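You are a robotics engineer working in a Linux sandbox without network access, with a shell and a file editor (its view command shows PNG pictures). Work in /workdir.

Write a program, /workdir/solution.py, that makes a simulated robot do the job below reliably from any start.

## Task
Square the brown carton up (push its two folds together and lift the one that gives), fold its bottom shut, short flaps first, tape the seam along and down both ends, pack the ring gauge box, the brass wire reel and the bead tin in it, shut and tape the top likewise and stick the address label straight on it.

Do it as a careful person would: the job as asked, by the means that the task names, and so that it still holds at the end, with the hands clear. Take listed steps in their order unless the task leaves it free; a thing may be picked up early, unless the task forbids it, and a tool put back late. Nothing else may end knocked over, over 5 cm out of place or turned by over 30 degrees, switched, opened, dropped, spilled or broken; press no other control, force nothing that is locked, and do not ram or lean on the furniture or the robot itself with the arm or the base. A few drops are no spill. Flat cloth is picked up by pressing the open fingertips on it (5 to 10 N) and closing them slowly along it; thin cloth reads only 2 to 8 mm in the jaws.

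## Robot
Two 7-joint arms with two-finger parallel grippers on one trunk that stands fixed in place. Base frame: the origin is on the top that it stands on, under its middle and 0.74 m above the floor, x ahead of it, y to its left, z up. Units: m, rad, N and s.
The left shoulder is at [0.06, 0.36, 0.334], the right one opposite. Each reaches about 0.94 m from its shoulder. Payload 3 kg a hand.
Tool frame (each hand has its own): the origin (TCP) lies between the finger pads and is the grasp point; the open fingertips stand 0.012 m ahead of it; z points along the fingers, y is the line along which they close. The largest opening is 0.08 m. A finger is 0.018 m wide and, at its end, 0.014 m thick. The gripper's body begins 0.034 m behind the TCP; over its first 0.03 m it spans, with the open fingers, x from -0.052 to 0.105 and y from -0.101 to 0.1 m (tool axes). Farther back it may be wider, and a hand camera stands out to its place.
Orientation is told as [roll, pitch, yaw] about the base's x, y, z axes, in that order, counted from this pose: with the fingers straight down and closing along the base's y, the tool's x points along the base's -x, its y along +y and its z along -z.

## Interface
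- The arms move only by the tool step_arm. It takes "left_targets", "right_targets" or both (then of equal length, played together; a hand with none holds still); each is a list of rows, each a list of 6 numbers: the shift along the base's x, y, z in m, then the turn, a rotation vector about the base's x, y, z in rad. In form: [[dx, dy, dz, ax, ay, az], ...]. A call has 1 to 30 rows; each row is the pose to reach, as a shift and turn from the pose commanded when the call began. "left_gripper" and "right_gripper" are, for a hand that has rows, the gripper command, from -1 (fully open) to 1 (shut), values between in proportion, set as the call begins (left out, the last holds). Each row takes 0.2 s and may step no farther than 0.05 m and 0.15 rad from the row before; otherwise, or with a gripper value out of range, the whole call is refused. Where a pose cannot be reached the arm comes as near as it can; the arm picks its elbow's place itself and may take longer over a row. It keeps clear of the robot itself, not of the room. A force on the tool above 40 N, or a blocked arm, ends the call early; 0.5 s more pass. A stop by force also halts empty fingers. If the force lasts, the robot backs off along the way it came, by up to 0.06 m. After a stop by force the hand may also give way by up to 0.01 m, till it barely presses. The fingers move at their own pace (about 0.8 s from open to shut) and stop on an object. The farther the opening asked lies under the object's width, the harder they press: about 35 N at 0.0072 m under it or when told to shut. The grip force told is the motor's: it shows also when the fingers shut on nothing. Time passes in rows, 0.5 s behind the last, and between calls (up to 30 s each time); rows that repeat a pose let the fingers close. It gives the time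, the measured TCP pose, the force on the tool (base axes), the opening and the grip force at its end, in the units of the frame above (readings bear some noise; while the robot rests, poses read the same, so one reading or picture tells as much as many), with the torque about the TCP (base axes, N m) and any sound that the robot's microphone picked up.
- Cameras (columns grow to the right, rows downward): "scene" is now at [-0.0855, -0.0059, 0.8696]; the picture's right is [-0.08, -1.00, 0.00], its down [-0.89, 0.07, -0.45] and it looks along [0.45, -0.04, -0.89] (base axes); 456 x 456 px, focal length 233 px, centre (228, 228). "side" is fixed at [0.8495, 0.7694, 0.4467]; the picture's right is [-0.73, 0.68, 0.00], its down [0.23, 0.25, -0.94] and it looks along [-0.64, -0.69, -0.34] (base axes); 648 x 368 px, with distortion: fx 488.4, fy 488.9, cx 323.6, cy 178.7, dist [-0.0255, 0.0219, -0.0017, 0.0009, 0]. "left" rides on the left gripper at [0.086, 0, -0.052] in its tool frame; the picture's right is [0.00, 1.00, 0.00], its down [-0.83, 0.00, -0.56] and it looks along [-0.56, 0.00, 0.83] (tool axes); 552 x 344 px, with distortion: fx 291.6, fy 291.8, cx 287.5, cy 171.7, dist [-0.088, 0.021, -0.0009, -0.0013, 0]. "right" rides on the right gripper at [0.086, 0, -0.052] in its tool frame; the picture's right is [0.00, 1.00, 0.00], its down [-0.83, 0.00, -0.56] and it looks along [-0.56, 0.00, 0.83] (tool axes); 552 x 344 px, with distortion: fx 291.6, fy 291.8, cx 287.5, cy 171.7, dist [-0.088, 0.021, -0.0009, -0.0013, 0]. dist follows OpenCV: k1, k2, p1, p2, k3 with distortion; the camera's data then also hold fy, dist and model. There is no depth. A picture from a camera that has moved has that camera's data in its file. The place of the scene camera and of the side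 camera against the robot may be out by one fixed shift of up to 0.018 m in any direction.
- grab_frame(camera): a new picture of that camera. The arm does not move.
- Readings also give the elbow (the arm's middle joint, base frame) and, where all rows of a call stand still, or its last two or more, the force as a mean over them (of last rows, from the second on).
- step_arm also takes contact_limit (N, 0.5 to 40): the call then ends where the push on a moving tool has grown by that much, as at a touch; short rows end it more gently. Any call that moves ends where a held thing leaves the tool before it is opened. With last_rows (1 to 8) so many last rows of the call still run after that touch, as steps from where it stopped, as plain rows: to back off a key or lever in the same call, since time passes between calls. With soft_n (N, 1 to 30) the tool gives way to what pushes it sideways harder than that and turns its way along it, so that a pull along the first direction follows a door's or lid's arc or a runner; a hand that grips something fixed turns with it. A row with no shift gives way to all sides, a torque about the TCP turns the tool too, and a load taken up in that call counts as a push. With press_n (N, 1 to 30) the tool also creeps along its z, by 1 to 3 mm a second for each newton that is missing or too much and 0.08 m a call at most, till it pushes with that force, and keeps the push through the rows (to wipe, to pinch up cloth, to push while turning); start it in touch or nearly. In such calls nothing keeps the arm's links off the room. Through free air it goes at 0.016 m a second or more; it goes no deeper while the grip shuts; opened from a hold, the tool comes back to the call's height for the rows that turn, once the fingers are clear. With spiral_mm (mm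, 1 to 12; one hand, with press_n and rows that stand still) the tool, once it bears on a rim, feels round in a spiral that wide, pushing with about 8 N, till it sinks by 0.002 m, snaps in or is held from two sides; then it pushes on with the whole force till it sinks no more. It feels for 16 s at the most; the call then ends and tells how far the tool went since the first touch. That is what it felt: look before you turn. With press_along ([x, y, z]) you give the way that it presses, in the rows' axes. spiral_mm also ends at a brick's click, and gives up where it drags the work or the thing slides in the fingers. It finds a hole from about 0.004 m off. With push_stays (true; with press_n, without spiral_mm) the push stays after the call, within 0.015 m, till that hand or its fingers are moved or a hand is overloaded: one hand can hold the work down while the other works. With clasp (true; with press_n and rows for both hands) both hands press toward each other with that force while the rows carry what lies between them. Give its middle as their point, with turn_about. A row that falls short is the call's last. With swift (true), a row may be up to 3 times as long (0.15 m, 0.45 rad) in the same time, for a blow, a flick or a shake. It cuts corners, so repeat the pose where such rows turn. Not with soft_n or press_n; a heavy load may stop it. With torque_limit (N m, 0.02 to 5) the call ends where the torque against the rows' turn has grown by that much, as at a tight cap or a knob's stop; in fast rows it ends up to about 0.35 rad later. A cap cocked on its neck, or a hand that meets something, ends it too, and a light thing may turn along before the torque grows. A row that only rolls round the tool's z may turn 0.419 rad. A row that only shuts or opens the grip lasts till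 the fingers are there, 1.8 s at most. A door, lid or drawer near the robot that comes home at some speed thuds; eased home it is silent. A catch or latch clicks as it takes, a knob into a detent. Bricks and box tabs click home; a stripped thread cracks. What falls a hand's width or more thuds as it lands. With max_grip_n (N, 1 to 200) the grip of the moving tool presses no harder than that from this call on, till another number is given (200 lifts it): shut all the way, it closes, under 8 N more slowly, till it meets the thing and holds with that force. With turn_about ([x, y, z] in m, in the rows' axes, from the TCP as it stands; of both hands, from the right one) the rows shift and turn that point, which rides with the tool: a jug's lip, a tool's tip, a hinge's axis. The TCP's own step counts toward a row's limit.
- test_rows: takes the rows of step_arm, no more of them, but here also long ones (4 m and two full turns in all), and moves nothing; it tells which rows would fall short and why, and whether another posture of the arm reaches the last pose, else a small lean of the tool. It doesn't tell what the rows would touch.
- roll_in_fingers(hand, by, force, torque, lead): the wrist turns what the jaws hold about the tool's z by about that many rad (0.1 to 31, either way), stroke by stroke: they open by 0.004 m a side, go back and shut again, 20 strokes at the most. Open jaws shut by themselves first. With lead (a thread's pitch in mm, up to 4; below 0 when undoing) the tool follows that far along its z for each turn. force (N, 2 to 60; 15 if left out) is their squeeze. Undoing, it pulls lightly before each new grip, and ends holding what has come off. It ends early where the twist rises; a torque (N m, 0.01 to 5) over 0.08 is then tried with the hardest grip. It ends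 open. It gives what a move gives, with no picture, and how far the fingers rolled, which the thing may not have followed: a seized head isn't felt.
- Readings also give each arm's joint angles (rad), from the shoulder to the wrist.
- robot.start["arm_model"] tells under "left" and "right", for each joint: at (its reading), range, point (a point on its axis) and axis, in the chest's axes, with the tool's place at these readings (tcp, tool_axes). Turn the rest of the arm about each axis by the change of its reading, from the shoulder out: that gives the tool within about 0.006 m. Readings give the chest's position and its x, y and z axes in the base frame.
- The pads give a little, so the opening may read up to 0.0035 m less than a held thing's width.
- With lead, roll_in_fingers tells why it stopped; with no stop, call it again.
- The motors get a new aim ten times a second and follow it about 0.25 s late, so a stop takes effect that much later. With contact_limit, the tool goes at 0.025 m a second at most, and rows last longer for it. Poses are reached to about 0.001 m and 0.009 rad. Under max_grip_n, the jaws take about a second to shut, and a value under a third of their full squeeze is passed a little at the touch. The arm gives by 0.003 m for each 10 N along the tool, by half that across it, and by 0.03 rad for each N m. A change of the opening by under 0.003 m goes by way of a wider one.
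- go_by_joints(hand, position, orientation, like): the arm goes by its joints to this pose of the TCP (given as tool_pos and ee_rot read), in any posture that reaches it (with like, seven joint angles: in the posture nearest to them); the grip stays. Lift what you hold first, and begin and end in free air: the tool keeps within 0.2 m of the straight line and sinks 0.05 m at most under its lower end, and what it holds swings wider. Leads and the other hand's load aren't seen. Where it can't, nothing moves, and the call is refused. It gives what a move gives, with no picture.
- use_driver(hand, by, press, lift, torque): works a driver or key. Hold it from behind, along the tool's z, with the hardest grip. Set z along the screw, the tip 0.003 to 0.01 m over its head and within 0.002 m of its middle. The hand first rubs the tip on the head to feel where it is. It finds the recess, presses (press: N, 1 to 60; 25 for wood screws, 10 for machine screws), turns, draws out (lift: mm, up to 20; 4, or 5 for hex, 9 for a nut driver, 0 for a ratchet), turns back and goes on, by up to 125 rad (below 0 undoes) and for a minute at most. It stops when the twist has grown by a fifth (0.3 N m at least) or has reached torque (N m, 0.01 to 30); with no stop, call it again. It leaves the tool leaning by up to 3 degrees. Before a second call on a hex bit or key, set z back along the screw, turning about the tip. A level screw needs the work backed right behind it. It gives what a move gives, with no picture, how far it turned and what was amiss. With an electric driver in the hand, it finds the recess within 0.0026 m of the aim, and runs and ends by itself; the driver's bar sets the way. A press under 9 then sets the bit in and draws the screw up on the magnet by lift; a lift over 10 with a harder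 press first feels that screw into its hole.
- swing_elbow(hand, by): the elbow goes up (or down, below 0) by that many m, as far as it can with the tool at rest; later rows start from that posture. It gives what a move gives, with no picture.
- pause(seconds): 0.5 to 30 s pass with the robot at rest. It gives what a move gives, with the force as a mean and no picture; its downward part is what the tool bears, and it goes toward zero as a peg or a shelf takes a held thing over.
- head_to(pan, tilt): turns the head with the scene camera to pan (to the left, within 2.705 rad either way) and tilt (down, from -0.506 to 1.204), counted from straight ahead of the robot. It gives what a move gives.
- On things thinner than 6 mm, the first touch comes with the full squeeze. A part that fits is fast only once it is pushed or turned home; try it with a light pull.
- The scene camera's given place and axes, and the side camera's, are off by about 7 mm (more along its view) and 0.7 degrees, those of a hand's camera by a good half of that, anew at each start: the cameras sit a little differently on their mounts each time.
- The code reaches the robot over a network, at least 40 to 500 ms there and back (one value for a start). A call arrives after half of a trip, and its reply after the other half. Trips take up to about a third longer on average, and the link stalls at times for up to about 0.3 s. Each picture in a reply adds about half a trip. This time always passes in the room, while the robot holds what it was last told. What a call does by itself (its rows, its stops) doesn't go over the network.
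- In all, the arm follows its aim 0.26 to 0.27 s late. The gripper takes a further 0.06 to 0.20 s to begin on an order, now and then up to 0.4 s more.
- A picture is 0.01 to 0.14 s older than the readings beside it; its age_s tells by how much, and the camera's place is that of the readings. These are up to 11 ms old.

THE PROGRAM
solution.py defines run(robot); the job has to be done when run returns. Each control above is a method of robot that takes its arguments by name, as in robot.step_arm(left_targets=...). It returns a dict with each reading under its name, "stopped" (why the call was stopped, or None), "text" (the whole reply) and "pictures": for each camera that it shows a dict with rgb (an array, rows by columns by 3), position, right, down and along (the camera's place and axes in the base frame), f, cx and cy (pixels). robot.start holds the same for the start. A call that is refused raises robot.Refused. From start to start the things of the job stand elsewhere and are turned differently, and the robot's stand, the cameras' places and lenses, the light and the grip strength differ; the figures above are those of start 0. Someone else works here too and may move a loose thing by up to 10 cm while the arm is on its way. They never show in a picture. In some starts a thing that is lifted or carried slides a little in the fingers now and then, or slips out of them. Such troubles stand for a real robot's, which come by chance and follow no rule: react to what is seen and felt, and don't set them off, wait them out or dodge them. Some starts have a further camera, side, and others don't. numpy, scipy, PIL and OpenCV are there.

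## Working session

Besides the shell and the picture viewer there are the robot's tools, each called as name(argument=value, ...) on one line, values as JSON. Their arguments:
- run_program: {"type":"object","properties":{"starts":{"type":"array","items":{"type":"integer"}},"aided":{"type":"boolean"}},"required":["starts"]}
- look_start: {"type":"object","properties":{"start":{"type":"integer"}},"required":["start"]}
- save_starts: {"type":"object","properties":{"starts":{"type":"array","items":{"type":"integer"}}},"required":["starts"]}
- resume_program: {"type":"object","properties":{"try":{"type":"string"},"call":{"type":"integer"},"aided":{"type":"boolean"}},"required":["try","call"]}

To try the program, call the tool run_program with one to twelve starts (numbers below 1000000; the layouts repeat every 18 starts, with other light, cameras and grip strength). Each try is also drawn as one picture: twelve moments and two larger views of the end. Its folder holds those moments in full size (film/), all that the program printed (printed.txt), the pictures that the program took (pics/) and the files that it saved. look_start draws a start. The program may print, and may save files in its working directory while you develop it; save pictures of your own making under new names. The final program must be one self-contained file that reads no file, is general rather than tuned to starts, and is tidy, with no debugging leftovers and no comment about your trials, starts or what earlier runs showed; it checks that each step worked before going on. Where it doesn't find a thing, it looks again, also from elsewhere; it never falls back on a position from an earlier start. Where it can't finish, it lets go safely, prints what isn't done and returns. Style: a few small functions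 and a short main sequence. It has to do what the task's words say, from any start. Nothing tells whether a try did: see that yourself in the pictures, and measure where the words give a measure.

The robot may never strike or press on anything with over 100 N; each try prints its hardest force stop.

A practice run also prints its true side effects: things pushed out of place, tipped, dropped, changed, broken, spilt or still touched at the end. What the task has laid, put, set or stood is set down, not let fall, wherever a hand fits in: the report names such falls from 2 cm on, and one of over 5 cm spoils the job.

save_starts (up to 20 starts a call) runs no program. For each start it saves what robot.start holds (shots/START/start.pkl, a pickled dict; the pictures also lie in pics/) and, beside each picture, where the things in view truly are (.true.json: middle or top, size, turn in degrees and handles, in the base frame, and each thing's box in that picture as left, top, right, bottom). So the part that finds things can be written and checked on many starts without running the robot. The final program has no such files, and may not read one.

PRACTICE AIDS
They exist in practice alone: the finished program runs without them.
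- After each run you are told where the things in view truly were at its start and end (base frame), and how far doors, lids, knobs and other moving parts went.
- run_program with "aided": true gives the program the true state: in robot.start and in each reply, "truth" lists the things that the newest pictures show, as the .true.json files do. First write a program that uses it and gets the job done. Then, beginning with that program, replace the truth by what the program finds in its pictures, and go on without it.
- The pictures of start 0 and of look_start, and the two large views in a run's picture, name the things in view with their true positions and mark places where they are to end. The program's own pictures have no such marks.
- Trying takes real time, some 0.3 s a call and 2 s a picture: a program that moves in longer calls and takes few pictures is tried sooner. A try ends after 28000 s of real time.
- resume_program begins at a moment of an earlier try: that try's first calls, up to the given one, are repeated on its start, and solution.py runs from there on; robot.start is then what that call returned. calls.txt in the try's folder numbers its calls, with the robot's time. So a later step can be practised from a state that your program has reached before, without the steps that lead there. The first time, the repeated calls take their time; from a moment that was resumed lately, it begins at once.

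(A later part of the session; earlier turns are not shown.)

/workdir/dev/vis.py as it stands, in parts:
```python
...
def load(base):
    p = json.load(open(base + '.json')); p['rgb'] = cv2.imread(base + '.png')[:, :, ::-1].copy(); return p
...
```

```bash
cd /workdir; cat dev/kin.py dev/vis.py dev/fit.py dev/geo.py; for r in 011 015 018; do echo "#### $r"; cat runs/${r}_start7/solution.py; done
```

```text
"""Own kinematic + capsule model of the (mirror symmetric) two-arm robot. Everything is computed for the RIGHT arm; left by mirroring."""
import numpy as np
from lib import *
LO = np.array([-2.862, -1.728, -2.862, 0.105, -2.862, -0.576, -3.648]); HI = np.array([2.862, 1.728, 2.862, 3.037, 2.862, 3.124, 2.077])
M = np.diag([1., -1., 1.])
def Rz(a): c, s = np.cos(a), np.sin(a); return np.array([[c, -s, 0], [s, c, 0], [0, 0, 1]])
def Ry(a): c, s = np.cos(a), np.sin(a); return np.array([[c, 0, s], [0, 1, 0], [-s, 0, c]])
def chain(q):
    S = V(0.06, -0.36, 0.334)
    R1 = Rz(q[0]); R2 = R1 @ Ry(q[1]); R3 = R2 @ Rz(q[2]); E = S + R3 @ V(0.0825, 0, 0.316)
    R4 = R3 @ Ry(q[3]); W = E + R4 @ V(-0.0825, 0, 0.384); R5 = R4 @ Rz(q[4]); R6 = R5 @ Ry(q[5])
    F = W + R6 @ V(-0.088, 0, 0); R7 = R6 @ Rz(q[6]); T = F + R7 @ V(0, 0, 0.207)
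    pts = [S, S, S, E, W, W, F]; ax = [Z, R1[:, 1], R2[:, 2], R3[:, 1], R4[:, 2], R5[:, 1], R6[:, 2]]
    return T, R7, np.array(pts), np.array(ax), (R1, R2, R3, R4, R5, R6, R7)
def mir(h, p, R): return (p, R) if h == 'right' else (M @ p, M @ R @ M)
def fk(h, q):
    T, R, *_ = chain(q); return mir(h, T, R)
def jac(q):
    T, R, P, A, _ = chain(q); return T, R, np.vstack([np.cross(A, T - P).T, A.T])
def swivel_ik(h, p, R, n=72):
    """all analytic solutions over q7 samples"""
    p, R = mir(h, np.asarray(p, float), R); out = []; S = V(0.06, -0.36, 0.334)
    a, b = np.hypot(.0825, .316), np.hypot(.0825, .384); off = np.arctan2(.0825, .316) + np.arctan2(.0825, .384)
    for q7 in np.linspace(LO[6], HI[6], n):
        R6 = R @ Rz(-q7); W = p - 0.207 * R[:, 2] + 0.088 * R6[:, 0]; d = np.linalg.norm(W - S)
        c = (d * d - a * a - b * b) / (2 * a * b)
        if abs(c) > 1: continue
        q4 = np.arccos(c) + off
        if q4 > HI[3]: continue
        w4 = Ry(-q4) @ V(.0825, 0, .316) + V(-.0825, 0, .384); w6 = R6.T @ (W - S)
        # Rz(-q5) w4 = Ry(q6) w6
        s5 = -w6[1] / w4[0]
        if abs(s5) > 1: continue
        for q5 in (np.arcsin(s5), np.pi - np.arcsin(s5)):
            q5 = (q5 + np.pi) % (2 * np.pi) - np.pi
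            w5 = Rz(-q5) @ w4; q6 = np.arctan2(w5[0], w5[2]) - np.arctan2(w6[0], w6[2]); q6 = (q6 + 1) % (2 * np.pi) - 1
            R3 = R6 @ Ry(-q6) @ Rz(-q5) @ Ry(-q4)
            for sg in (1, -1):
                q2 = sg * np.arccos(np.clip(R3[2, 2], -1, 1)); q1 = np.arctan2(sg * R3[1, 2], sg * R3[0, 2]); q3 = np.arctan2(sg * R3[2, 1], -sg * R3[2, 0])
                q = np.array([q1, q2, q3, q4, q5, q6, q7])
                if (q >= LO).all() and (q <= HI).all(): out.append(q)
    return out
def caps(h, q, opening=0.08):
    T, R, P, A, (R1, R2, R3, R4, R5, R6, R7) = chain(q); S, E, W, F = P[0], P[3], P[4], P[6]
    c = {'base': (V(.06, -.36, .0), V(.06, -.36, .10), .095), 'l1': (V(.06, -.36, .14), S, .065), 'l2': (S - .06 * A[1], S + .06 * A[1], .062),
         'l3': (S + .07 * A[2], S + .24 * A[2], .062), 'l4': (E - .06 * A[3], E + .06 * A[3], .06), 'l5': (W - .31 * A[4], W - .21 * A[4], .06),
         'l5b': (W - .2 * A[4] - .08 * A[5], W - .08 * A[5], .04), 'l6': (W - .07 * A[5], W + .01 * A[5], .055), 'l7': (F - .04 * A[6], F + .08 * A[6], .048),
         'l7b': (F + .082 * A[6], F + .082 * A[6] + .06 * R7[:, 0], .03),
         'hand': (T + R @ V(0, -.075, -.065), T + R @ V(0, .075, -.065), .032), 'cam': (T + R @ V(.03, 0, -.085), T + R @ V(.09, 0, -.055), .018),
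         'box': (T + R @ V(-.04, 0, -.085), T + R @ V(-.04, 0, -.055), .018)}
    for s in (1, -1): c[f'f{s}'] = (T + R @ V(0, s * (opening / 2 + .007), .004), T + R @ V(0, s * (opening / 2 + .013), -.034), .008)
    if h == 'left': c = {k: (M @ a, M @ b, r) for k, (a, b, r) in c.items()}
    return c
def segdist(a, b, c, d):
    u, v, w = b - a, d - c, a - c; A, B, C, D, E = u @ u, u @ v, v @ v, u @ w, v @ w; den = A * C - B * B
    s = min(1, max(0, (B * E - C * D) / den)) if den > 1e-12 else 0
    t = min(1, max(0, (B * s + E) / C)); s = min(1, max(0, (B * t - D) / A))
    return np.linalg.norm(w + s * u - t * v)
POLE = {'pole': (V(0, 0, 0), V(-0.09, 0, 0.85), .025), 'plate': (V(-.06, 0, .085), V(.06, 0, .085), .035), 'foot': (V(0, 0, 0), V(0, 0, .03), .05)}
def gap(c1, c2):
    return min(((segdist(a, b, c, d) - r - s, k, l) for k, (a, b, r) in c1.items() for l, (c, d, s) in c2.items()))
def selfgap(h, q):
    c = caps(h, q); far = {k: c[k] for k in ('l5b', 'l6', 'l7', 'l7b', 'hand', 'cam', 'box', 'f1', 'f-1')}
    g = gap(far, {**{k: c[k] for k in ('base', 'l1', 'l2')}, **POLE})
    g = min(g, gap({k: c[k] for k in ('hand', 'cam', 'box')}, {k: c[k] for k in ('l5b', 'l5')}))
    t = min((min(a[2], b[2]) - r, k, 'table') for k, (a, b, r) in c.items() if k in ('l4', 'l5', 'l5b', 'l6', 'l7', 'l7b') )
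    return min(g, t)
def margin(q): return np.min(np.minimum(q - LO, HI - q))
def best(h, p, R, n=72):
    s = [(min(margin(q), 0.4) + 5 * min(selfgap(h, q)[0], 0.04) - 0.03 * (abs(q[0]) + abs(q[2]) + abs(q[4])), q) for q in swivel_ik(h, p, R, n) if abs(q[2]) < 2.0 and abs(q[0]) < 2.2]
    return max(s, key=lambda t: t[0])[1] if s else None
def report(h, p, R, tag=''):
    q = best(h, p, R)
    if q is None: print(tag, h, 'UNREACHABLE'); return
    g = selfgap(h, q); print(tag, h, np.round(q, 2), 'margin %.2f' % margin(q), 'gap %.3f %s-%s' % g); return q
def track(h, q, poses, w=np.ones(7), step=0.01, null=0.0, home=None):
    """follow poses by pseudo-inverse; returns q at each pose"""
    q = np.array(q, float); out = []
    for p, R in poses:
        p, R = mir(h, np.asarray(p, float), R); p0, R0, _ = jac(q); a = rotvec(R @ R0.T)
        n = int(max(np.linalg.norm(p - p0) / step, np.linalg.norm(a) / (3 * step))) + 1
        for i in list(range(1, n + 1)) + [n, n]:
            T, Rq, J = jac(q); e = np.r_[p0 + (p - p0) * i / n - T, rotvec(Rot.from_rotvec(a * i / n).as_matrix() @ R0 @ Rq.T)]
            Jw = J * w; Ji = w[:, None] * (Jw.T @ np.linalg.inv(Jw @ Jw.T + 1e-5 * np.eye(6))); dq = Ji @ e
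            if null: dq += (np.eye(7) - Ji @ J) @ (null * ((LO + HI) / 2 if home is None else home) - null * q)
            q = q + dq
        out.append(q.copy())
    return out
def search(h, S, tag='', n=60, step=0.03):
    res = []
    for q0 in swivel_ik(h, *S[0], n=n):
        if abs(q0[0]) > 2 or abs(q0[2]) > 2 or margin(q0) < 0.03: continue
        Q = track(h, q0, S, step=step); m = min(margin(q) for q in Q)
        if m < 0 or np.linalg.norm(fk(h, Q[-1])[0] - S[-1][0]) > 0.002: continue
        g = min(selfgap(h, q) for q in Q); res.append((min(m, 0.35) + 5 * min(g[0], 0.04) - 0.02 * (abs(q0[0]) + abs(q0[2])), m, g, q0, Q[-1]))
    res.sort(key=lambda t: -t[0])
    if tag: print(tag, h[0], len(res), *((round(res[0][1], 2), '%.3f %s %s' % res[0][2], np.round(res[0][3], 1), np.round(res[0][4], 1)) if res else ()))
    return res
import numpy as np, cv2, json
def load(base):
    p = json.load(open(base + '.json')); p['rgb'] = cv2.imread(base + '.png')[:, :, ::-1].copy(); return p
def project(pic, P):
    P = np.asarray(P, float); d = P - np.asarray(pic['position'])
    z = d @ np.asarray(pic['along']); z = np.where(z > 1e-3, z, np.nan)
    x, y = d @ np.asarray(pic['right']) / z, d @ np.asarray(pic['down']) / z
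    k1, k2, p1, p2, k3 = pic['dist'] if 'dist' in pic else (0,) * 5
    r2 = x * x + y * y; k = 1 + r2 * (k1 + r2 * (k2 + r2 * k3))
    x, y = x * k + 2 * p1 * x * y + p2 * (r2 + 2 * x * x), y * k + p1 * (r2 + 2 * y * y) + 2 * p2 * x * y
    return np.stack([pic['f'] * x + pic['cx'], pic.get('fy', pic['f']) * y + pic['cy']], -1)
def ortho(pic, x0, x1, y0, y1, z=0.0, res=0.002):
    """rows: x from x1 down to x0; columns: y from y1 down to y0"""
    xs, ys = np.meshgrid(np.arange(x1, x0, -res), np.arange(y1, y0, -res), indexing='ij')
    uv = np.nan_to_num(project(pic, np.stack([xs, ys, np.full_like(xs, z)], -1)), nan=-9).astype(np.float32)
    return cv2.remap(pic['rgb'], uv[..., 0] - .5, uv[..., 1] - .5, cv2.INTER_CUBIC)
def ray(pic, uv):
    K = np.array([[pic['f'], 0, pic['cx']], [0, pic.get('fy', pic['f']), pic['cy']], [0, 0, 1]])
    n = cv2.undistortPoints(np.asarray(uv, float).reshape(-1, 1, 2), K, np.asarray(pic.get('dist', [0] * 5), float)).reshape(-1, 2)
    return n[:, :1] * np.asarray(pic['right']) + n[:, 1:] * np.asarray(pic['down']) + np.asarray(pic['along'])
def onplane(pic, uv, z):
    r = ray(pic, uv); o = np.asarray(pic['position']); return o + r * ((z - o[2]) / r[:, 2])[:, None]
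from lib import *
import itertools
def edges(vs):
    vs=np.array(vs,float); return np.array([a+(b-a)*t for a,b in itertools.combinations(vs,2) for t in (0,.25,.5,.75,1)])
def boxp(x,y,b): return edges([(i,j,-k) for i in x for j in y for k in b])
P=[edges([(sx*x,sy*y,-b) for sx in(1,-1) for sy in (1,-1) for x,y,b in ((.018,.095,.034),(.02,.102,.042),(.022,.1,.07),(.025,.088,.095))]),
   boxp((-.052,-.02),(-.02,.02),(.046,.083)),
   edges([(x,s*.014,-b) for s in(1,-1) for x,b in ((.0964,.044),(.0746,.059),(.111,.066),(.0896,.081))]),
   boxp((.02,.09),(-.025,.025),(.095,.15)),
   np.array([(.045*np.cos(a),.045*np.sin(a),-b) for a in np.arange(0,6.28,.3) for b in np.arange(.1,.25,.015)])]
P=np.unique(np.round(np.vstack(P),4),axis=0)
def clear(p,R,fl,pts=P):
    """min clearance; fl = outward splay of (+x,-x,+y,-y) flaps"""
    W=p+pts@R.T; best=W[:,2].min()-0.008
    for (ax,s,h,rim),a in zip(((0,1,.075,.105),(0,-1,.075,.105),(1,1,.105,.101),(1,-1,.105,.101)),np.radians(fl)):
        u=s*W[:,ax]-h; v=W[:,2]-rim; t=u*np.sin(a)+v*np.cos(a); n=v*np.sin(a)-u*np.cos(a)
        d=np.where((v<0)&(t<0)|((v<0)&(u<0)),-u,np.where(t<0,np.hypot(u,v),np.where(t<0.075,n,np.hypot(t-.075,np.minimum(n,0)*0+n))))
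        best=min(best,d.min())
    return best
def ori(pitch,roll,yaw=0): return rot(Z,yaw)@rot(X,roll)@rot(Y,-pitch)@frame(-Z,x=X)
if __name__=='__main__':
  for fl in ((75,8,0,0),(60,8,0,0),(60,25,0,0),(45,25,0,0)):
    print(fl)
    for x,y in ((0,0),(.045,0),(0.0,.02),(0.0,.03),(.02,.03),(.045,.02),(.045,.03),(.02,.04)):
        res=[]
        for pi in range(0,36,5):
          for ro in range(0,41,5):
            for ya in (-15,0,15):
                R=ori(pi,ro,ya); lo,hi=0.03,0.1
                if clear(V(x,y,hi),R,fl)<0.003 and clear(V(x,y,0.07),R,fl)<0.003: continue
                zs=[z for z in np.arange(0.035,0.085,0.004) if clear(V(x,y,z),R,fl)>=0.003]
                if zs: res.append((round(zs[0],3),ro,pi,ya))
        print('  ',x,y,sorted(res)[:3])
"""box models + sampled clearance"""
from lib import *
import itertools
def box(lo,hi,R=np.eye(3),p=np.zeros(3)):
    lo,hi=V(*lo),V(*hi); return (p+R@((lo+hi)/2),R,np.abs(hi-lo)/2)
def hand(p,R,opening=0.0,fingers=True):
    o=opening/2; d={'body':((-.023,-.1,-.105),(.023,.1,-.034)),'blk':((-.053,-.02,-.083),(-.02,.02,-.046)),'cam':((.075,-.02,-.083),(.11,.02,-.05)),'stalk':((.02,-.008,-.105),(.08,.008,-.08)),
      'wrist':((-.044,-.02,-.25),(.044,.02,-.107)),'wrist2':((-.02,-.044,-.25),(.02,.044,-.107)),'wrist3':((-.035,-.035,-.25),(.035,.035,-.107))}
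    if fingers:
        for s in (1,-1):
            d[f'tip{s}']=((-.009,s*o,-.008),(.009,s*(o+.014),.012)); d[f'fin{s}']=((-.01,s*(o+.006),-.034),(.01,s*(o+.025),-.014))
    return {k:box(a,b,R,p) for k,(a,b) in d.items()}
def pts(b,n=0.012):
    c,R,h=b; g=[np.linspace(-v,v,max(2,int(2*v/n)+1)) for v in h]; P=np.array(np.meshgrid(*g)).reshape(3,-1).T
    P=P[(np.abs(np.abs(P)-h)<1e-9).any(1)]; return P@R.T+c
def sdf(b,P):
    c,R,h=b; q=np.abs((P-c)@R)-h; return np.linalg.norm(np.maximum(q,0),axis=1)+np.minimum(q.max(1),0)
def gap(A,B,skip=()):
    out=(9,'','')
    for k,a in A.items():
        if k.startswith(skip): continue
        for l,b in B.items():
            if l.startswith(skip) or np.linalg.norm(a[0]-b[0])-np.linalg.norm(a[2])-np.linalg.norm(b[2])>out[0]: continue
            out=min(out,(round(float(min(sdf(b,pts(a,.007)).min(),sdf(a,pts(b,.007)).min())),4),k,l))
    return out
def low(A): return min((round(float(c[2]-np.abs(R[2])@h),4),k) for k,(c,R,h) in A.items())
def carton(c,psi=90,rim=0.177,short=(0,0),long=(0,0)):
    """standing carton; rim = long flap hinge height; short=(-y end,+y end), long=(front,back) fold angles"""
    G=rot(Z,psi-90); c=V(c[0],c[1],0); d={}
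    for s,a in zip((-1,1),short):
        d[f'swall{s}']=box((-.079,s*.105,0),(.079,s*.109,rim-.004),G,c)
        d[f'sflap{s}']=box((-.073,0,0),(.073,s*.004,.075),G@rot(X,s*a),c+G@V(0,s*.105,rim-.004))
    for s,a in zip((1,-1),long):
        d[f'lwall{s}']=box((s*.075,-.109,0),(s*.079,.109,rim),G,c)
        d[f'lflap{s}']=box((0,-.105,0),(s*.004,.105,.075),G@rot(Y,-s*a),c+G@V(s*.075,0,rim))
    return d
#### 011
import sys; sys.path.insert(0,'/workdir/dev')
from lib import *
def run(robot):
    b=Bot(robot)
    RL=rot(Y,30)@DOWN; RR=frame(V(0,0,-1),x=V(0,-1,0))
    b.path({'left':[(V(0.45,0.45,0.25),RL)]*3,'right':[(V(0.35,0.0,0.2),RR),(V(0.254,0.17,0.15),None),(V(0.254,0.17,0.03),None)]},grip={'left':0.0,'right':0.06},quiet=True)
    b.by('right',V(0,0,-0.012),step=0.001,contact_limit=4)
    b.path({'right':[(None,None)]*5+[(b.cmd['right'][0]+V(0.04,-0.04,0),None)]},step=0.01,press_n=8)
    b.by('right',V(0,0,0.04),grip=0,quiet=True)
    T=carton_state(b,('side','scene'),'a'); c=T['brown carton inside']['top']; A=V(c[0]-0.045,c[1]-0.105,0)
    b.path({'left':[(A+V(0.01,0.385,0.15),None),(A+V(0.01,0.385,0.03),None)],'right':[(A+V(0,-0.025,0.08),None),(A+V(0,-0.025,0.03),None)]},grip={'left':0.002,'right':0.002},quiet=True)
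    b.path({'left':[(A+V(0.01,0.385,0.0165),None),(A+V(0.01,0.375,0.0165),None)],'right':[(A+V(0,-0.025,0.0135),None),(A+V(0,-0.009,0.0135),None)]},step=0.005)
    b.path({'left':[(None,None)]*8,'right':[(None,None)]*8},clasp=True,press_n=20)
    p0=b.cmd['left'][0].copy()
    def arc(th):
        t=np.radians(th); back=min(0,-0.004/np.sin(t)+(0.056 if th<90 else 0.092)/np.tan(t)-0.044)
        return p0+V(0,0.15*(np.cos(t)-1)+0.004*np.sin(t)-back,0.15*np.sin(t)-0.005-np.interp(th,[35,80],[0,0.012]))
    b.path({'left':[(arc(th),None) for th in (4,6,8,10,12,14)],'right':[(None,None)]*6},clasp=True,press_n=20)
    b.path({'left':[(b.cmd['left'][0]+arc(th)-arc(14),None) for th in (16,18,20,22,24,26)],'right':[(None,None)]*6},clasp=True,press_n=10)
    carton_state(b,('side',),'b26'); print(arc(26))
    for ths in ((30,35,40,45,50),(55,60,65,70),(75,80,85,90),(93,96,99)):
        b.path({'left':[(arc(th),None) for th in ths],'right':[(None,None)]*len(ths)},step=0.006)
        carton_state(b,('side',),f'b{ths[-1]}')
    b.path({'left':[(b.cmd['left'][0]+V(0,0.07,0),None)],'right':[(b.cmd['right'][0]+V(0,-0.01,0),None)]},step=0.01)
    b.path({'left':[(b.cmd['left'][0]+V(0.05,0.04,0.1),None)],'right':[(b.cmd['right'][0]+V(0.05,-0.04,0.2),None)]},quiet=True)
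    carton_state(b,('side','scene'),'c'); b.call('pause',seconds=20);carton_state(b,('side',))
#### 015
import sys; sys.path.insert(0,'/workdir/dev')
from box import *
def run(robot):
    b=Bot(robot)
    c,psi,th=state(b,None); G=rot(Z,psi-90+(th-90)/2); el=rot(Z,psi)@X
    def push(ph,L=0.035,out=0.0,up=0.0):
        o={}
        for h,s in (('left',1),('right',-1)):
            R=G@rot(X,-s*40)@rot(Y,20)@DOWN; n=s*G@Y; H=c+0.105*s*el+G@V(-0.015,0,0.173)
            d=cd(ph)*Z-sd(ph)*n; m=cd(ph)*n+sd(ph)*Z
            o[h]=(touch(H+L*d+0.004*m,m,R)+out*n+up*Z,R)
        return o
    go(b,[push(0,out=0.04,up=0.1),push(0,out=0.02)],grip={'left':0,'right':0})
    last=0
    for top,hold in ((85,0),(125,0),(125,15)):
        if not go(b,[push(a) for a in range(last,top+1,5)]+[push(top)]*2,tag=f'{top}'): return
        carton_state(b,('side','right'),f'p{top}')
        if hold: b.call('pause',seconds=hold); b.show('left')
        last=top-70
        go(b,[push(a) for a in range(top,last,-10)],quiet=True); carton_state(b,('side','right'),f'r{top}')
    b.call('pause',seconds=15); carton_state(b,('side','right'))
    go(b,[push(0,out=0.02,up=0.1)],quiet=True)
#### 018
import sys; sys.path.insert(0,'/workdir/dev')
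from box import *
def run(robot):
    b=Bot(robot); rim=0.177
    c,psi,th=state(b,None); G=rot(Z,psi-90+(th-90)/2)
    b.path({'left':[(V(0.46,0.15,0.33),frame(-Z,x=Y))],'right':[(V(0.27,-0.03,0.33),DOWN)]},grip={'left':0.06,'right':0.08},quiet=True)
    Rr=G@rot(Y,-6)@DOWN; pr=c+G@V(-0.033,0,rim+0.008)
    E=lambda s,ph,**k: edge(c,G,s,ph,rim,np.interp(ph,[15,45],[15,32] if s>0 else [12,15]),**k)
    b.path({'left':[E(1,0,up=0.05,out=0.02),E(1,0,up=0.01)],'right':[(pr+0.1*Z,Rr),(pr+0.04*Z,Rr)]},quiet=True)
    b.go('right',pr,step=0.008); carton_state(b,('side','right','scene'),'B')
    for a0,a1 in ((0,10),(15,25),(30,45)):
        ok=b.path({'left':[E(1,a) for a in range(a0,a1+1,5)]},step=0.005,tag=f'{a1}'); carton_state(b,('side','left'),f'C{a1}')
        if not ok: return
    b.by('right',0.1*Z,step=0.02,quiet=True)
    b.path({'right':[E(-1,0,up=0.04,out=0.02)]},grip={'right':0.06},quiet=True)
    b.path({'left':[E(1,a) for a in range(50,91,5)]},step=0.005,tag='90'); carton_state(b,('side','left'),'D')
    b.path({'left':[E(1,a) for a in range(80,39,-10)]+[E(1,40,out=0.05,up=0.05)]},quiet=True)
    c,psi,th=state(b,'D2'); G=rot(Z,psi-90+(th-90)/2)
    b.path({'right':[E(-1,-4,up=0.01)]},quiet=True)
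    for a0,a1 in ((-4,11),(15,45),(50,90)):
        ok=b.path({'right':[E(-1,a) for a in range(a0,a1+1,5)]},step=0.005,tag=f'{a1}'); carton_state(b,('side','right'),f'E{a1}')
        if not ok: return
    b.path({'right':[E(-1,a) for a in range(80,39,-10)]+[E(-1,40,up=0.05)]},quiet=True)
    state(b,'F')
```

```bash
cd /workdir; for r in 020 021 024 025 026; do echo "#### $r"; cat runs/${r}_start7/solution.py; done; cat shots/7/pics/000_scene.true.json | head -c 5000
```

```text
#### 020
import sys; sys.path.insert(0,'/workdir/dev')
from box import *
def run(robot):
    b=Bot(robot); rim=0.177; g=Gun(0.06,15)
    c,psi,th=state(b,None); G=rot(Z,psi-90+(th-90)/2); print(c,psi)
    Rr=G@frame(-Z,x=-Y); pr=c+G@V(0,-0.04,rim+0.016)
    b.path({'left':[(V(0.48,0.3,0.3),frame(-Z,x=Y)),(V(0.42,0.6,0.25),rot(Y,15)@DOWN)],'right':[(pr+0.1*Z,Rr)]*2},grip={'right':0.045,'left':0.08},quiet=True)
    t={'centre':[0.214,0.54,0.029],'yaw':-170}
    u=-rot(Z,t['yaw'])@X; Gg=np.column_stack([u,np.cross(Z,u),Z]); r0=np.array(t['centre'])+Gg@ROLLER
    p,R=g.tool(r0,u,Z)
    b.path({'left':[(p+V(0.03,0,0.1),R),(p,R)]},quiet=True)
    b.path({'left':[(p,R)]*4},grip={'left':0},quiet=True)
    b.path({'left':[(p+V(0.0,0,0.04),None),(p+V(0.05,0,0.15),None),(V(0.5,0.45,0.3),None)]},quiet=True)
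    b.go('right',pr+0.06*Z,quiet=True); b.go('right',pr+0.002*Z,step=0.008)
    b.path({'right':[(None,None)]*6},press_n=18,push_stays=True); state(b,None)
    at=lambda y,z,lean: g.at(c+G@V(0,y,z),lean,G@X)
    b.go('left',*at(0.2,0.13,0)); b.go('left',*at(0.135,0.12,-20)); gun_truth(b,name='a')
    b.go('left',*at(0.11,0.12,-20),step=0.002,contact_limit=4); print('roller',G.T@(g.roller(*b.pose('left'))-c))
    gun_truth(b,name='b'); b.pic('left','b_left')
#### 021
import sys; sys.path.insert(0,'/workdir/dev')
from box import *
def run(robot):
    b=Bot(robot); rim=0.177; g=Gun(0.06,15)
    c,psi,th=state(b,None); G=rot(Z,psi-90+(th-90)/2); print(c,psi)
    at=lambda y,z,lean: g.at(c+G@V(0,y,z),lean,G@X)
    p,R=b.cmd['left']; P=V(0.5,0.45,0.36)
    b.path({'left':[(P,rot(Z,-90)@R),(P,rot(Z,-180)@R),(V(0.4,0.35,0.36),at(0,0,0)[1]),at(0.17,0.13,-20),at(0.135,0.12,-20)]}); gun_truth(b,name='a')
    rl=lambda: print('   roller',G.T@(g.roller(*b.pose('left'))-c))
    b.go('left',*at(0.11,0.12,-20),step=0.002,contact_limit=4); rl()
    y=(G.T@(g.roller(*b.pose('left'))-c))[1]
    gun_truth(b,name='b'); b.pic('scene','b_scene')
    b.go('left',*at(y,0.15,-20),step=0.005); rl(); gun_truth(b,name='c')
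    b.go('left',*at(y,0.175,-20),step=0.005); rl(); gun_truth(b,name='d'); b.pic('scene','d_scene')
    state(b,None)
#### 024
import sys; sys.path.insert(0,'/workdir/dev')
from box import *
def run(robot):
    b=Bot(robot); rim=0.177; g=Gun(0.06,15); top=rim+0.004
    c,psi,th=state(b,None); G=rot(Z,psi-90+(th-90)/2); print(c,psi)
    at=lambda y,z,lean: g.at(c+G@V(0,y,z),lean,G@X)
    now=lambda: G.T@(g.roller(*b.pose('left'))-c)
    def roll(pts,**k):
        b.path({'left':[at(*p) for p in pts]},quiet=True,**k); L=b.last
        print('  ',b.n,'roller',now(),L['left_contact_force'],L['left_torque'],np.round(L['left_joint angles'],1),b.extra(L)[:80],(L['stopped'] or '')[:60])
        if 'out of reach' in L['text']: raise SystemExit
    b.joints('left',*at(0.14,0.125,-20),like=[-0.3,0.4,0.3,2.2,0.2,2.0,-3.1])
    roll([(0.13,0.12,-20)]); roll([(0.11,0.12,-20)],step=0.002,contact_limit=3); b.sync('left')
    P=lambda d,n=8: dict(step=0.005,turn=0.04,press_n=n,press_along=list(G@d))
    roll([(now()[1],0.12,-20)]*5,**P(-Y)); roll([(now()[1],0.15,-20)],**P(-Y)); roll([(now()[1],top-0.003,-20)],**P(-Y)); gun_truth(b,name='a')
    y=now()[1]
    roll([(y+0.011*(cd(a)-1),top+0.009*sd(a),-20) for a in (20,40,60,75,90)],step=0.004)
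    roll([(0.05,now()[2],-15)],**P(-Z)); b.path({'left':[(None,None)]*3},quiet=True,push_stays=True,**P(-Z,10))
    Rr=G@rot(Y,-30)@DOWN; pr=touch(c+G@V(-0.06,0,top),Z,Rr)
    b.by('right',V(0,-0.02,0.05),quiet=True); pass
    b.path({'right':[(c+G@V(-0.04,-0.08,top+0.06),G@DOWN),(c+G@V(-0.08,-0.08,top+0.05),Rr),(pr+0.01*Z,Rr)]},grip={'right':0.08})
    b.path({'right':[(None,None)]*10},press_n=20,press_along=[0,0,-1],push_stays=True)
    roll([(-0.03,now()[2],20)],**P(-Z)); roll([(-0.106,now()[2],55)],**P(-Z)); gun_truth(b,name='b')
    z=now()[2]
    roll([(-0.109-0.009*sd(a),z+0.011*(cd(a)-1),55) for a in (20,40,60,75,90)],step=0.004)
    roll([(now()[1],0.15,55)],**P(Y)); roll([(now()[1],0.12,55)],**P(Y)); gun_truth(b,name='c')
    for l in (45,35,25):
        roll([(now()[1],0.12,l)],**P(Y)); b.pic('side',f'd{l}')
    roll([(-0.16,0.12,25)],step=0.005); gun_truth(b,name='e')
#### 025
import sys; sys.path.insert(0,'/workdir/dev')
from box import *
def cl(p,G,s,ph,y=0.1216,i=20): return p+G@V(0,s*y,0),G@rot(Y,ph)@rot(X,-s*i)@frame(-Z,x=s*Y)
def run(robot):
    b=Bot(robot); g=Gun(0.06,15); c=V(0.301,0.138,0); G=rot(Z,-3)
    at=lambda y,z,lean: g.at(c+G@V(0,y,z),lean,G@X)
    b.path({'right':[(b.cmd['right'][0]+V(0,0,0.03),None),(V(0.22,-0.1,0.27),DOWN),(V(0.22,-0.2,0.3),DOWN)],'left':[(None,None)]*3},quiet=True)
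    t={'centre':[0.214,0.54,0.029],'yaw':-170}
    u=-rot(Z,t['yaw'])@X; Gg=np.column_stack([u,np.cross(Z,u),Z]); r0=np.array(t['centre'])+Gg@V(-0.142,0.0455,0)
    p,R=g.tool(r0,u,Z); P=V(0.5,0.45,0.38)
    b.path({'left':[at(-0.16,0.22,25),at(0.2,0.22,0),(P,rot(Z,-180)@R),(P,rot(Z,-90)@R),(P,R),(p+V(0.05,0,0.15),R),(p+0.01*Z,R)]})
    b.go('left',p-0.005*Z,step=0.002,contact_limit=4)
    b.path({'left':[(None,None)]*4},grip={'left':0.08},quiet=True)
    b.path({'left':[(p+V(0.03,0,0.1),R),(V(0.5,0.45,0.25),R)]},quiet=True)
    b.go('right',*view(c+V(0,0,0.18),V(0,0.5,-1),0.25,V(0,-1,0))); b.pic('right','tape')
    b.path({'right':[(V(0.45,-0.15,0.25),None)]},quiet=True)
    q=c+G@V(0.058,0,0.126); S=(('left',1),('right',-1))
    b.path({h:[cl(q+V(0.12,0,0.1),G,s,80,0.18)] for h,s in S},grip={'left':0.04,'right':0.04})
    b.joints('left',*cl(q+V(0.1,0,0.03),G,1,110,0.15),like=[-0.5,1.3,0.7,1.6,0.2,2.3,-0.7]); b.joints('right',*cl(q+V(0.1,0,0.03),G,-1,110,0.15),like=[0.5,1.3,0,1.2,1.1,2.5,-0.8])
    b.path({h:[cl(q+V(0.06,0,0),G,s,110,0.135),cl(q,G,s,110,0.135),cl(q,G,s,110,0.125)] for h,s in S},step=0.02)
    b.path({h:[(None,None)]*6 for h,s in S},clasp=True,press_n=10); b.pic('side','clasp')
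    y=np.linalg.norm(b.cmd['left'][0]-b.cmd['right'][0])/2; q=(b.cmd['left'][0]+b.cmd['right'][0])/2; e=V(0.33,0.11,0); I=np.eye(3); print(y,q)
    b.path({h:[cl(q+0.02*Z,G,s,110,y)]+[cl(e+V(0.03,0,0.2),I,s,a,y) for a in (100,80,60,40,20)]+[cl(e+0.145*Z,I,s,20,y)] for h,s in S},clasp=True,press_n=10,step=0.02,turn=0.08); b.pic('side','turned')
    b.path({h:[cl(e+0.136*Z,I,s,20,y)] for h,s in S},step=0.002)
    b.path({h:[cl(e+0.136*Z,I,s,20,0.14),cl(e+V(0.08,0,0.25),I,s,20,0.16)] for h,s in S},quiet=True)
    print(carton_state(b,('scene','side'),'lying'))
#### 026
import sys; sys.path.insert(0,'/workdir/dev')
from box import *
def run(robot):
    b=Bot(robot); L=lambda a: rot(Y,a)@DOWN
    b.path({'left':[(V(0.45,0.45,0.3),None),(V(0.45,0.45,0.3),L(20))],'right':[(V(0.5,-0.1,0.25),None),(V(0.5,-0.1,0.25),L(40))]},quiet=True)
    p=V(0.436,0.002,0.079)
    b.path({'right':[(p+V(0.06,0,0.01),L(100)),(p,L(100))]},grip={'right':0.04})
    b.path({'right':[(None,None)]*4},grip={'right':0})
    e=V(0.25,0.003,0.159)
    b.path({'right':[(p+V(0.01,0,0.05),L(100)),(V(0.42,0,0.22),L(55)),(e+V(0.05,0,0.06),L(10)),(e+0.02*Z,L(10))]},turn=0.08); carton_state(b,('side',),'hang')
    b.go('right',e-0.005*Z,step=0.002,contact_limit=3)
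    b.path({'right':[(None,None)]*4},grip={'right':0.03},quiet=True)
    b.path({'right':[(e+V(0.01,0,0.06),None),(V(0.45,-0.45,0.3),None)]},quiet=True)
    T=carton_state(b,('scene','side'),'up'); c=V(*T['brown carton inside']['top']); c[2]=0
    print([(n,t['size'],t['yaw']) for n,t in T.items() if 'carton' not in n])
    for it,z in ((V(0.285,-0.201,0.024),0.15),):
        b.path({'left':[(V(0.4,0.0,0.28),L(15)),(it+V(0.02,0,0.1),L(15)),(it,L(15))]},grip={'left':0.075})
        b.path({'left':[(None,None)]*4},grip={'left':0},max_grip_n=15)
        b.path({'left':[(it+V(0.02,0,0.22),None),(c+V(0,0,0.24),None),(c+V(0,0,z),None)]}); b.pic('side','in'); b.pic('left','in_left')
        b.path({'left':[(None,None)]*4},grip={'left':0.07})
        b.go('left',c+V(0.03,0,0.25)); b.pic('left','after')
{"time_s": 0.0, "things": [{"name": "brown carton", "centre": [0.254, 0.135, 0.002], "size": [0.21, 0.101, 0.004], "yaw": 90.0, "tilt": 0, "foot_top_z": [0.0, 0.004]}, {"name": "ring gauge box", "centre": [0.279, -0.278, 0.019], "size": [0.085, 0.045, 0.03], "yaw": -148.0, "tilt": 0, "foot_top_z": [0.004, 0.034], "box": [271, 225, 293, 246]}, {"name": "brown carton inside", "top": [0.299, 0.135, 0.079], "size": [0.198, 0.138], "yaw": 90.0}, {"name": "brass wire reel", "centre": [0.27, -0.184, 0.017], "size": [0.05, 0.05, 0.026], "yaw": -148.0, "tilt": 0, "foot_top_z": [0.004, 0.03], "box": [256, 234, 268, 246]}, {"name": "bead tin", "centre": [0.197, -0.229, 0.018], "size": [0.047, 0.047, 0.028], "yaw": -148.0, "tilt": 0, "foot_top_z": [0.004, 0.032], "box": [269, 248, 281, 260]}, {"name": "address label", "centre": [0.08, -0.13, 0.075], "size": [0.076, 0.114, 0.0], "yaw": 90.0, "tilt": 0, "foot_top_z": [0.075, 0.076], "box": [247, 265, 271, 296]}, {"name": "brown carton front bottom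 flap", "centre": [0.343, 0.135, 0.002], "handles": [[0.373, 0.101, 0.002]], "moves": "turns", "axis": [0.0, -1.0, 0.0], "pivot": [0.305, 0.135, 0.002], "now": 0.0, "shut_open": [90.0, 0.0]}, {"name": "brown carton left bottom flap", "centre": [0.339, 0.105, 0.008], "handles": [[0.369, 0.129, 0.009]], "moves": "turns", "axis": [0.0, 1.0, 0.03], "pivot": [0.301, 0.105, 0.008], "now": 0.0, "shut_open": [90.0, 0.0], "box": [183, 224, 214, 241]}, {"name": "brown carton back bottom flap", "centre": [0.343, 0.285, 0.011], "handles": [[0.373, 0.319, 0.011]], "moves": "turns", "axis": [0.0, 1.0, 0.0], "pivot": [0.305, 0.285, 0.011], "now": 0.0, "shut_open": [90.0, 0.0], "box": [137, 226, 182, 244]}, {"name": "brown carton left wall", "centre": [0.254, 0.105, 0.008], "moves": "turns", "axis": [1.0, 0.0, 0.0], "pivot": [0.254, 0.18, 0.009], "now": 2.0, "shut_open": [90.0, 0.0], "box": [182, 239, 216, 261]}]}
```

View /workdir/start0/pics/000_scene.png

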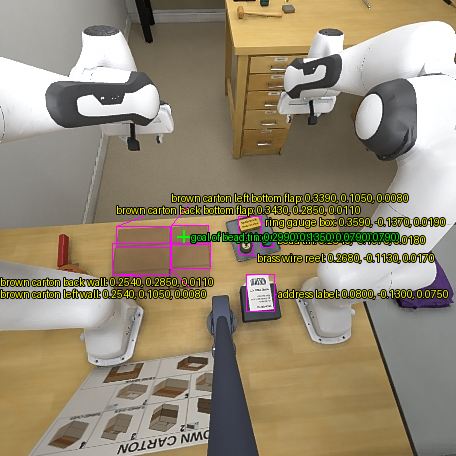

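```bash
cd /workdir; export PYTHONPATH=$PYTHONPATH:/workdir/dev; cat > /tmp/tab.py <<'E'
import json,glob,pickle,numpy as np
for s in range(18):
    T={}
    for f in glob.glob(f'shots/{s}/pics/*.true.json'):
        for t in json.load(open(f))['things']: T[t['name']]=t
    st=pickle.load(open(f'shots/{s}/start.pkl','rb'))
    def g(n,k='centre'):
        t=T.get(n); return '%s(%.2f,%.2f,%d)'%(n.split()[-1][:3],t[k][0],t[k][1],t['yaw']) if t else n.split()[-1][:3]+'(-)'
    print(s,*[g(n) for n in ('brown carton','red tape gun','address label','picking tray','ring gauge box','brass wire reel','bead tin')],list(st['pictures']),np.round(st['left_tool_pos'],2),np.round(st['right_tool_pos'],2))
E
python /tmp/tab.py; cat dev/mont.py; python dev/mont.py 6 0.6 $(for s in $(seq 0 17); do echo shots/$s/pics/000_scene.png; done)
```

```text
0 car(-) gun(-) lab(0.08,-0.13,90) tra(-) box(0.36,-0.14,-79) ree(0.27,-0.11,-79) tin(0.28,-0.20,-79) ['scene', 'right', 'left', 'side'] [0.52 0.2  0.33] [ 0.69 -0.36  0.24]
1 car(-) gun(-) lab(0.08,-0.13,90) tra(-) box(0.33,-0.15,-4) ree(0.28,-0.23,-4) tin(0.36,-0.24,-4) ['scene', 'right', 'left', 'side'] [0.63 0.24 0.31] [ 0.69 -0.36  0.24]
2 car(-) gun(-) lab(0.08,-0.13,90) tra(-) box(0.30,-0.21,-76) ree(0.21,-0.19,-76) tin(0.23,-0.28,-76) ['scene', 'right', 'left', 'side'] [0.6  0.18 0.26] [ 0.69 -0.36  0.26]
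3 car(-) gun(-) lab(0.27,0.08,-90) tra(-) box(0.06,0.13,179) ree(0.10,0.21,179) tin(0.01,0.21,179) ['scene', 'right', 'left', 'side'] [0.63 0.07 0.31] [ 0.52 -0.41  0.28]
4 car(0.08,-0.17,-103) gun(0.14,-0.55,-3) lab(0.25,0.06,-105) tra(-) box(0.09,0.20,1) ree(0.05,0.11,1) tin(0.13,0.11,1) ['scene', 'right', 'left', 'side'] [ 0.55 -0.04  0.33] [ 0.41 -0.39  0.33]
5 car(0.06,0.16,151) gun(-) lab(0.16,-0.09,104) tra(0.34,-0.01,31) box(0.32,0.03,31) ree(0.32,-0.06,31) tin(0.40,-0.02,31) ['scene', 'right', 'left', 'side'] [0.37 0.51 0.26] [0.61 0.05 0.31]
6 car(0.29,0.17,94) gun(-) lab(0.04,-0.15,91) tra(0.23,-0.20,-117) box(0.27,-0.22,-117) ree(0.21,-0.14,-117) tin(0.18,-0.22,-117) ['scene', 'right', 'left', 'side'] [0.57 0.29 0.25] [ 0.51 -0.23  0.26]
7 car(0.25,0.14,90) gun(-) lab(0.08,-0.13,90) tra(-) box(0.28,-0.28,-148) ree(0.27,-0.18,-148) tin(0.20,-0.23,-148) ['scene', 'right', 'left', 'side'] [0.58 0.16 0.3 ] [ 0.69 -0.36  0.24]
8 car(-) gun(-) lab(0.08,-0.13,90) tra(-) box(0.19,-0.20,77) ree(0.26,-0.26,77) tin(0.28,-0.17,77) ['scene', 'right', 'left', 'side'] [0.63 0.13 0.3 ] [ 0.69 -0.36  0.24]
9 car(0.30,0.16,104) gun(-) lab(0.08,-0.17,108) tra(-) box(0.23,-0.13,85) ree(0.31,-0.18,85) tin(0.32,-0.09,85) ['scene', 'right', 'left', 'side'] [0.58 0.3  0.27] [ 0.61 -0.22  0.31]
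10 car(-) gun(-) lab(0.08,-0.13,90) tra(-) box(0.25,-0.20,119) ree(0.34,-0.19,119) tin(0.30,-0.12,119) ['scene', 'right', 'left', 'side'] [0.48 0.22 0.3 ] [ 0.69 -0.36  0.24]
11 car(0.16,0.16,60) gun(-) lab(0.04,-0.13,83) tra(0.23,-0.17,148) box(0.20,-0.20,148) ree(0.28,-0.16,148) tin(0.21,-0.11,148) ['scene', 'right', 'left', 'side'] [0.51 0.32 0.33] [ 0.49 -0.17  0.27]
12 car(-) gun(-) lab(0.04,-0.18,84) tra(0.22,-0.15,2) box(0.21,-0.11,2) ree(0.18,-0.19,2) tin(0.26,-0.19,2) ['scene', 'right', 'left', 'side'] [0.52 0.17 0.32] [ 0.53 -0.31  0.24]
13 car(0.15,0.14,96) gun(-) lab(0.01,-0.17,67) tra(-) box(0.21,-0.10,-18) ree(0.15,-0.17,-18) tin(0.23,-0.19,-18) ['scene', 'right', 'left', 'side'] [0.49 0.22 0.27] [ 0.51 -0.23  0.31]
14 car(-) gun(-) lab(0.08,-0.13,90) tra(-) box(0.24,-0.19,60) ree(0.29,-0.27,60) tin(0.33,-0.19,60) ['scene', 'right', 'left', 'side'] [0.6  0.24 0.34] [ 0.69 -0.36  0.24]
15 car(0.21,0.10,90) gun(-) lab(0.08,-0.13,90) tra(-) box(0.21,-0.18,77) ree(0.28,-0.24,77) tin(0.30,-0.15,77) ['scene', 'right', 'left', 'side'] [0.48 0.19 0.28] [ 0.69 -0.36  0.24]
16 car(0.20,0.14,90) gun(-) lab(0.03,-0.13,90) tra(-) box(0.30,-0.12,-107) ree(0.23,-0.06,-107) tin(0.21,-0.14,-107) ['scene', 'right', 'left', 'side'] [0.52 0.27 0.28] [ 0.63 -0.12  0.34]
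17 car(-) gun(-) lab(0.08,-0.13,90) tra(-) box(0.25,-0.13,85) ree(0.33,-0.18,85) tin(0.34,-0.10,85) ['scene', 'right', 'left', 'side'] [0.5  0.23 0.29] [ 0.69 -0.36  0.24]
import sys,cv2,numpy as np,glob,os
# mont.py cols scale files...
cols=int(sys.argv[1]); sc=float(sys.argv[2]); fs=sys.argv[3:]
if os.path.exists('/tmp/m.png'): os.remove('/tmp/m.png')
fs=[f for f in fs if os.path.exists(f)]
ims=[cv2.resize(cv2.imread(f),None,fx=sc,fy=sc,interpolation=cv2.INTER_CUBIC if sc>1 else cv2.INTER_AREA) for f in fs]
H=max(i.shape[0] for i in ims);W=max(i.shape[1] for i in ims)
o=np.zeros((H*((len(ims)+cols-1)//cols),W*cols,3),np.uint8)
for k,i in enumerate(ims):
    cv2.putText(i,os.path.basename(fs[k])[:-4],(3,14),0,0.5,(0,255,0),1)
    o[k//cols*H:k//cols*H+i.shape[0],k%cols*W:k%cols*W+i.shape[1]]=i
cv2.imwrite('/tmp/m.png',o)
```

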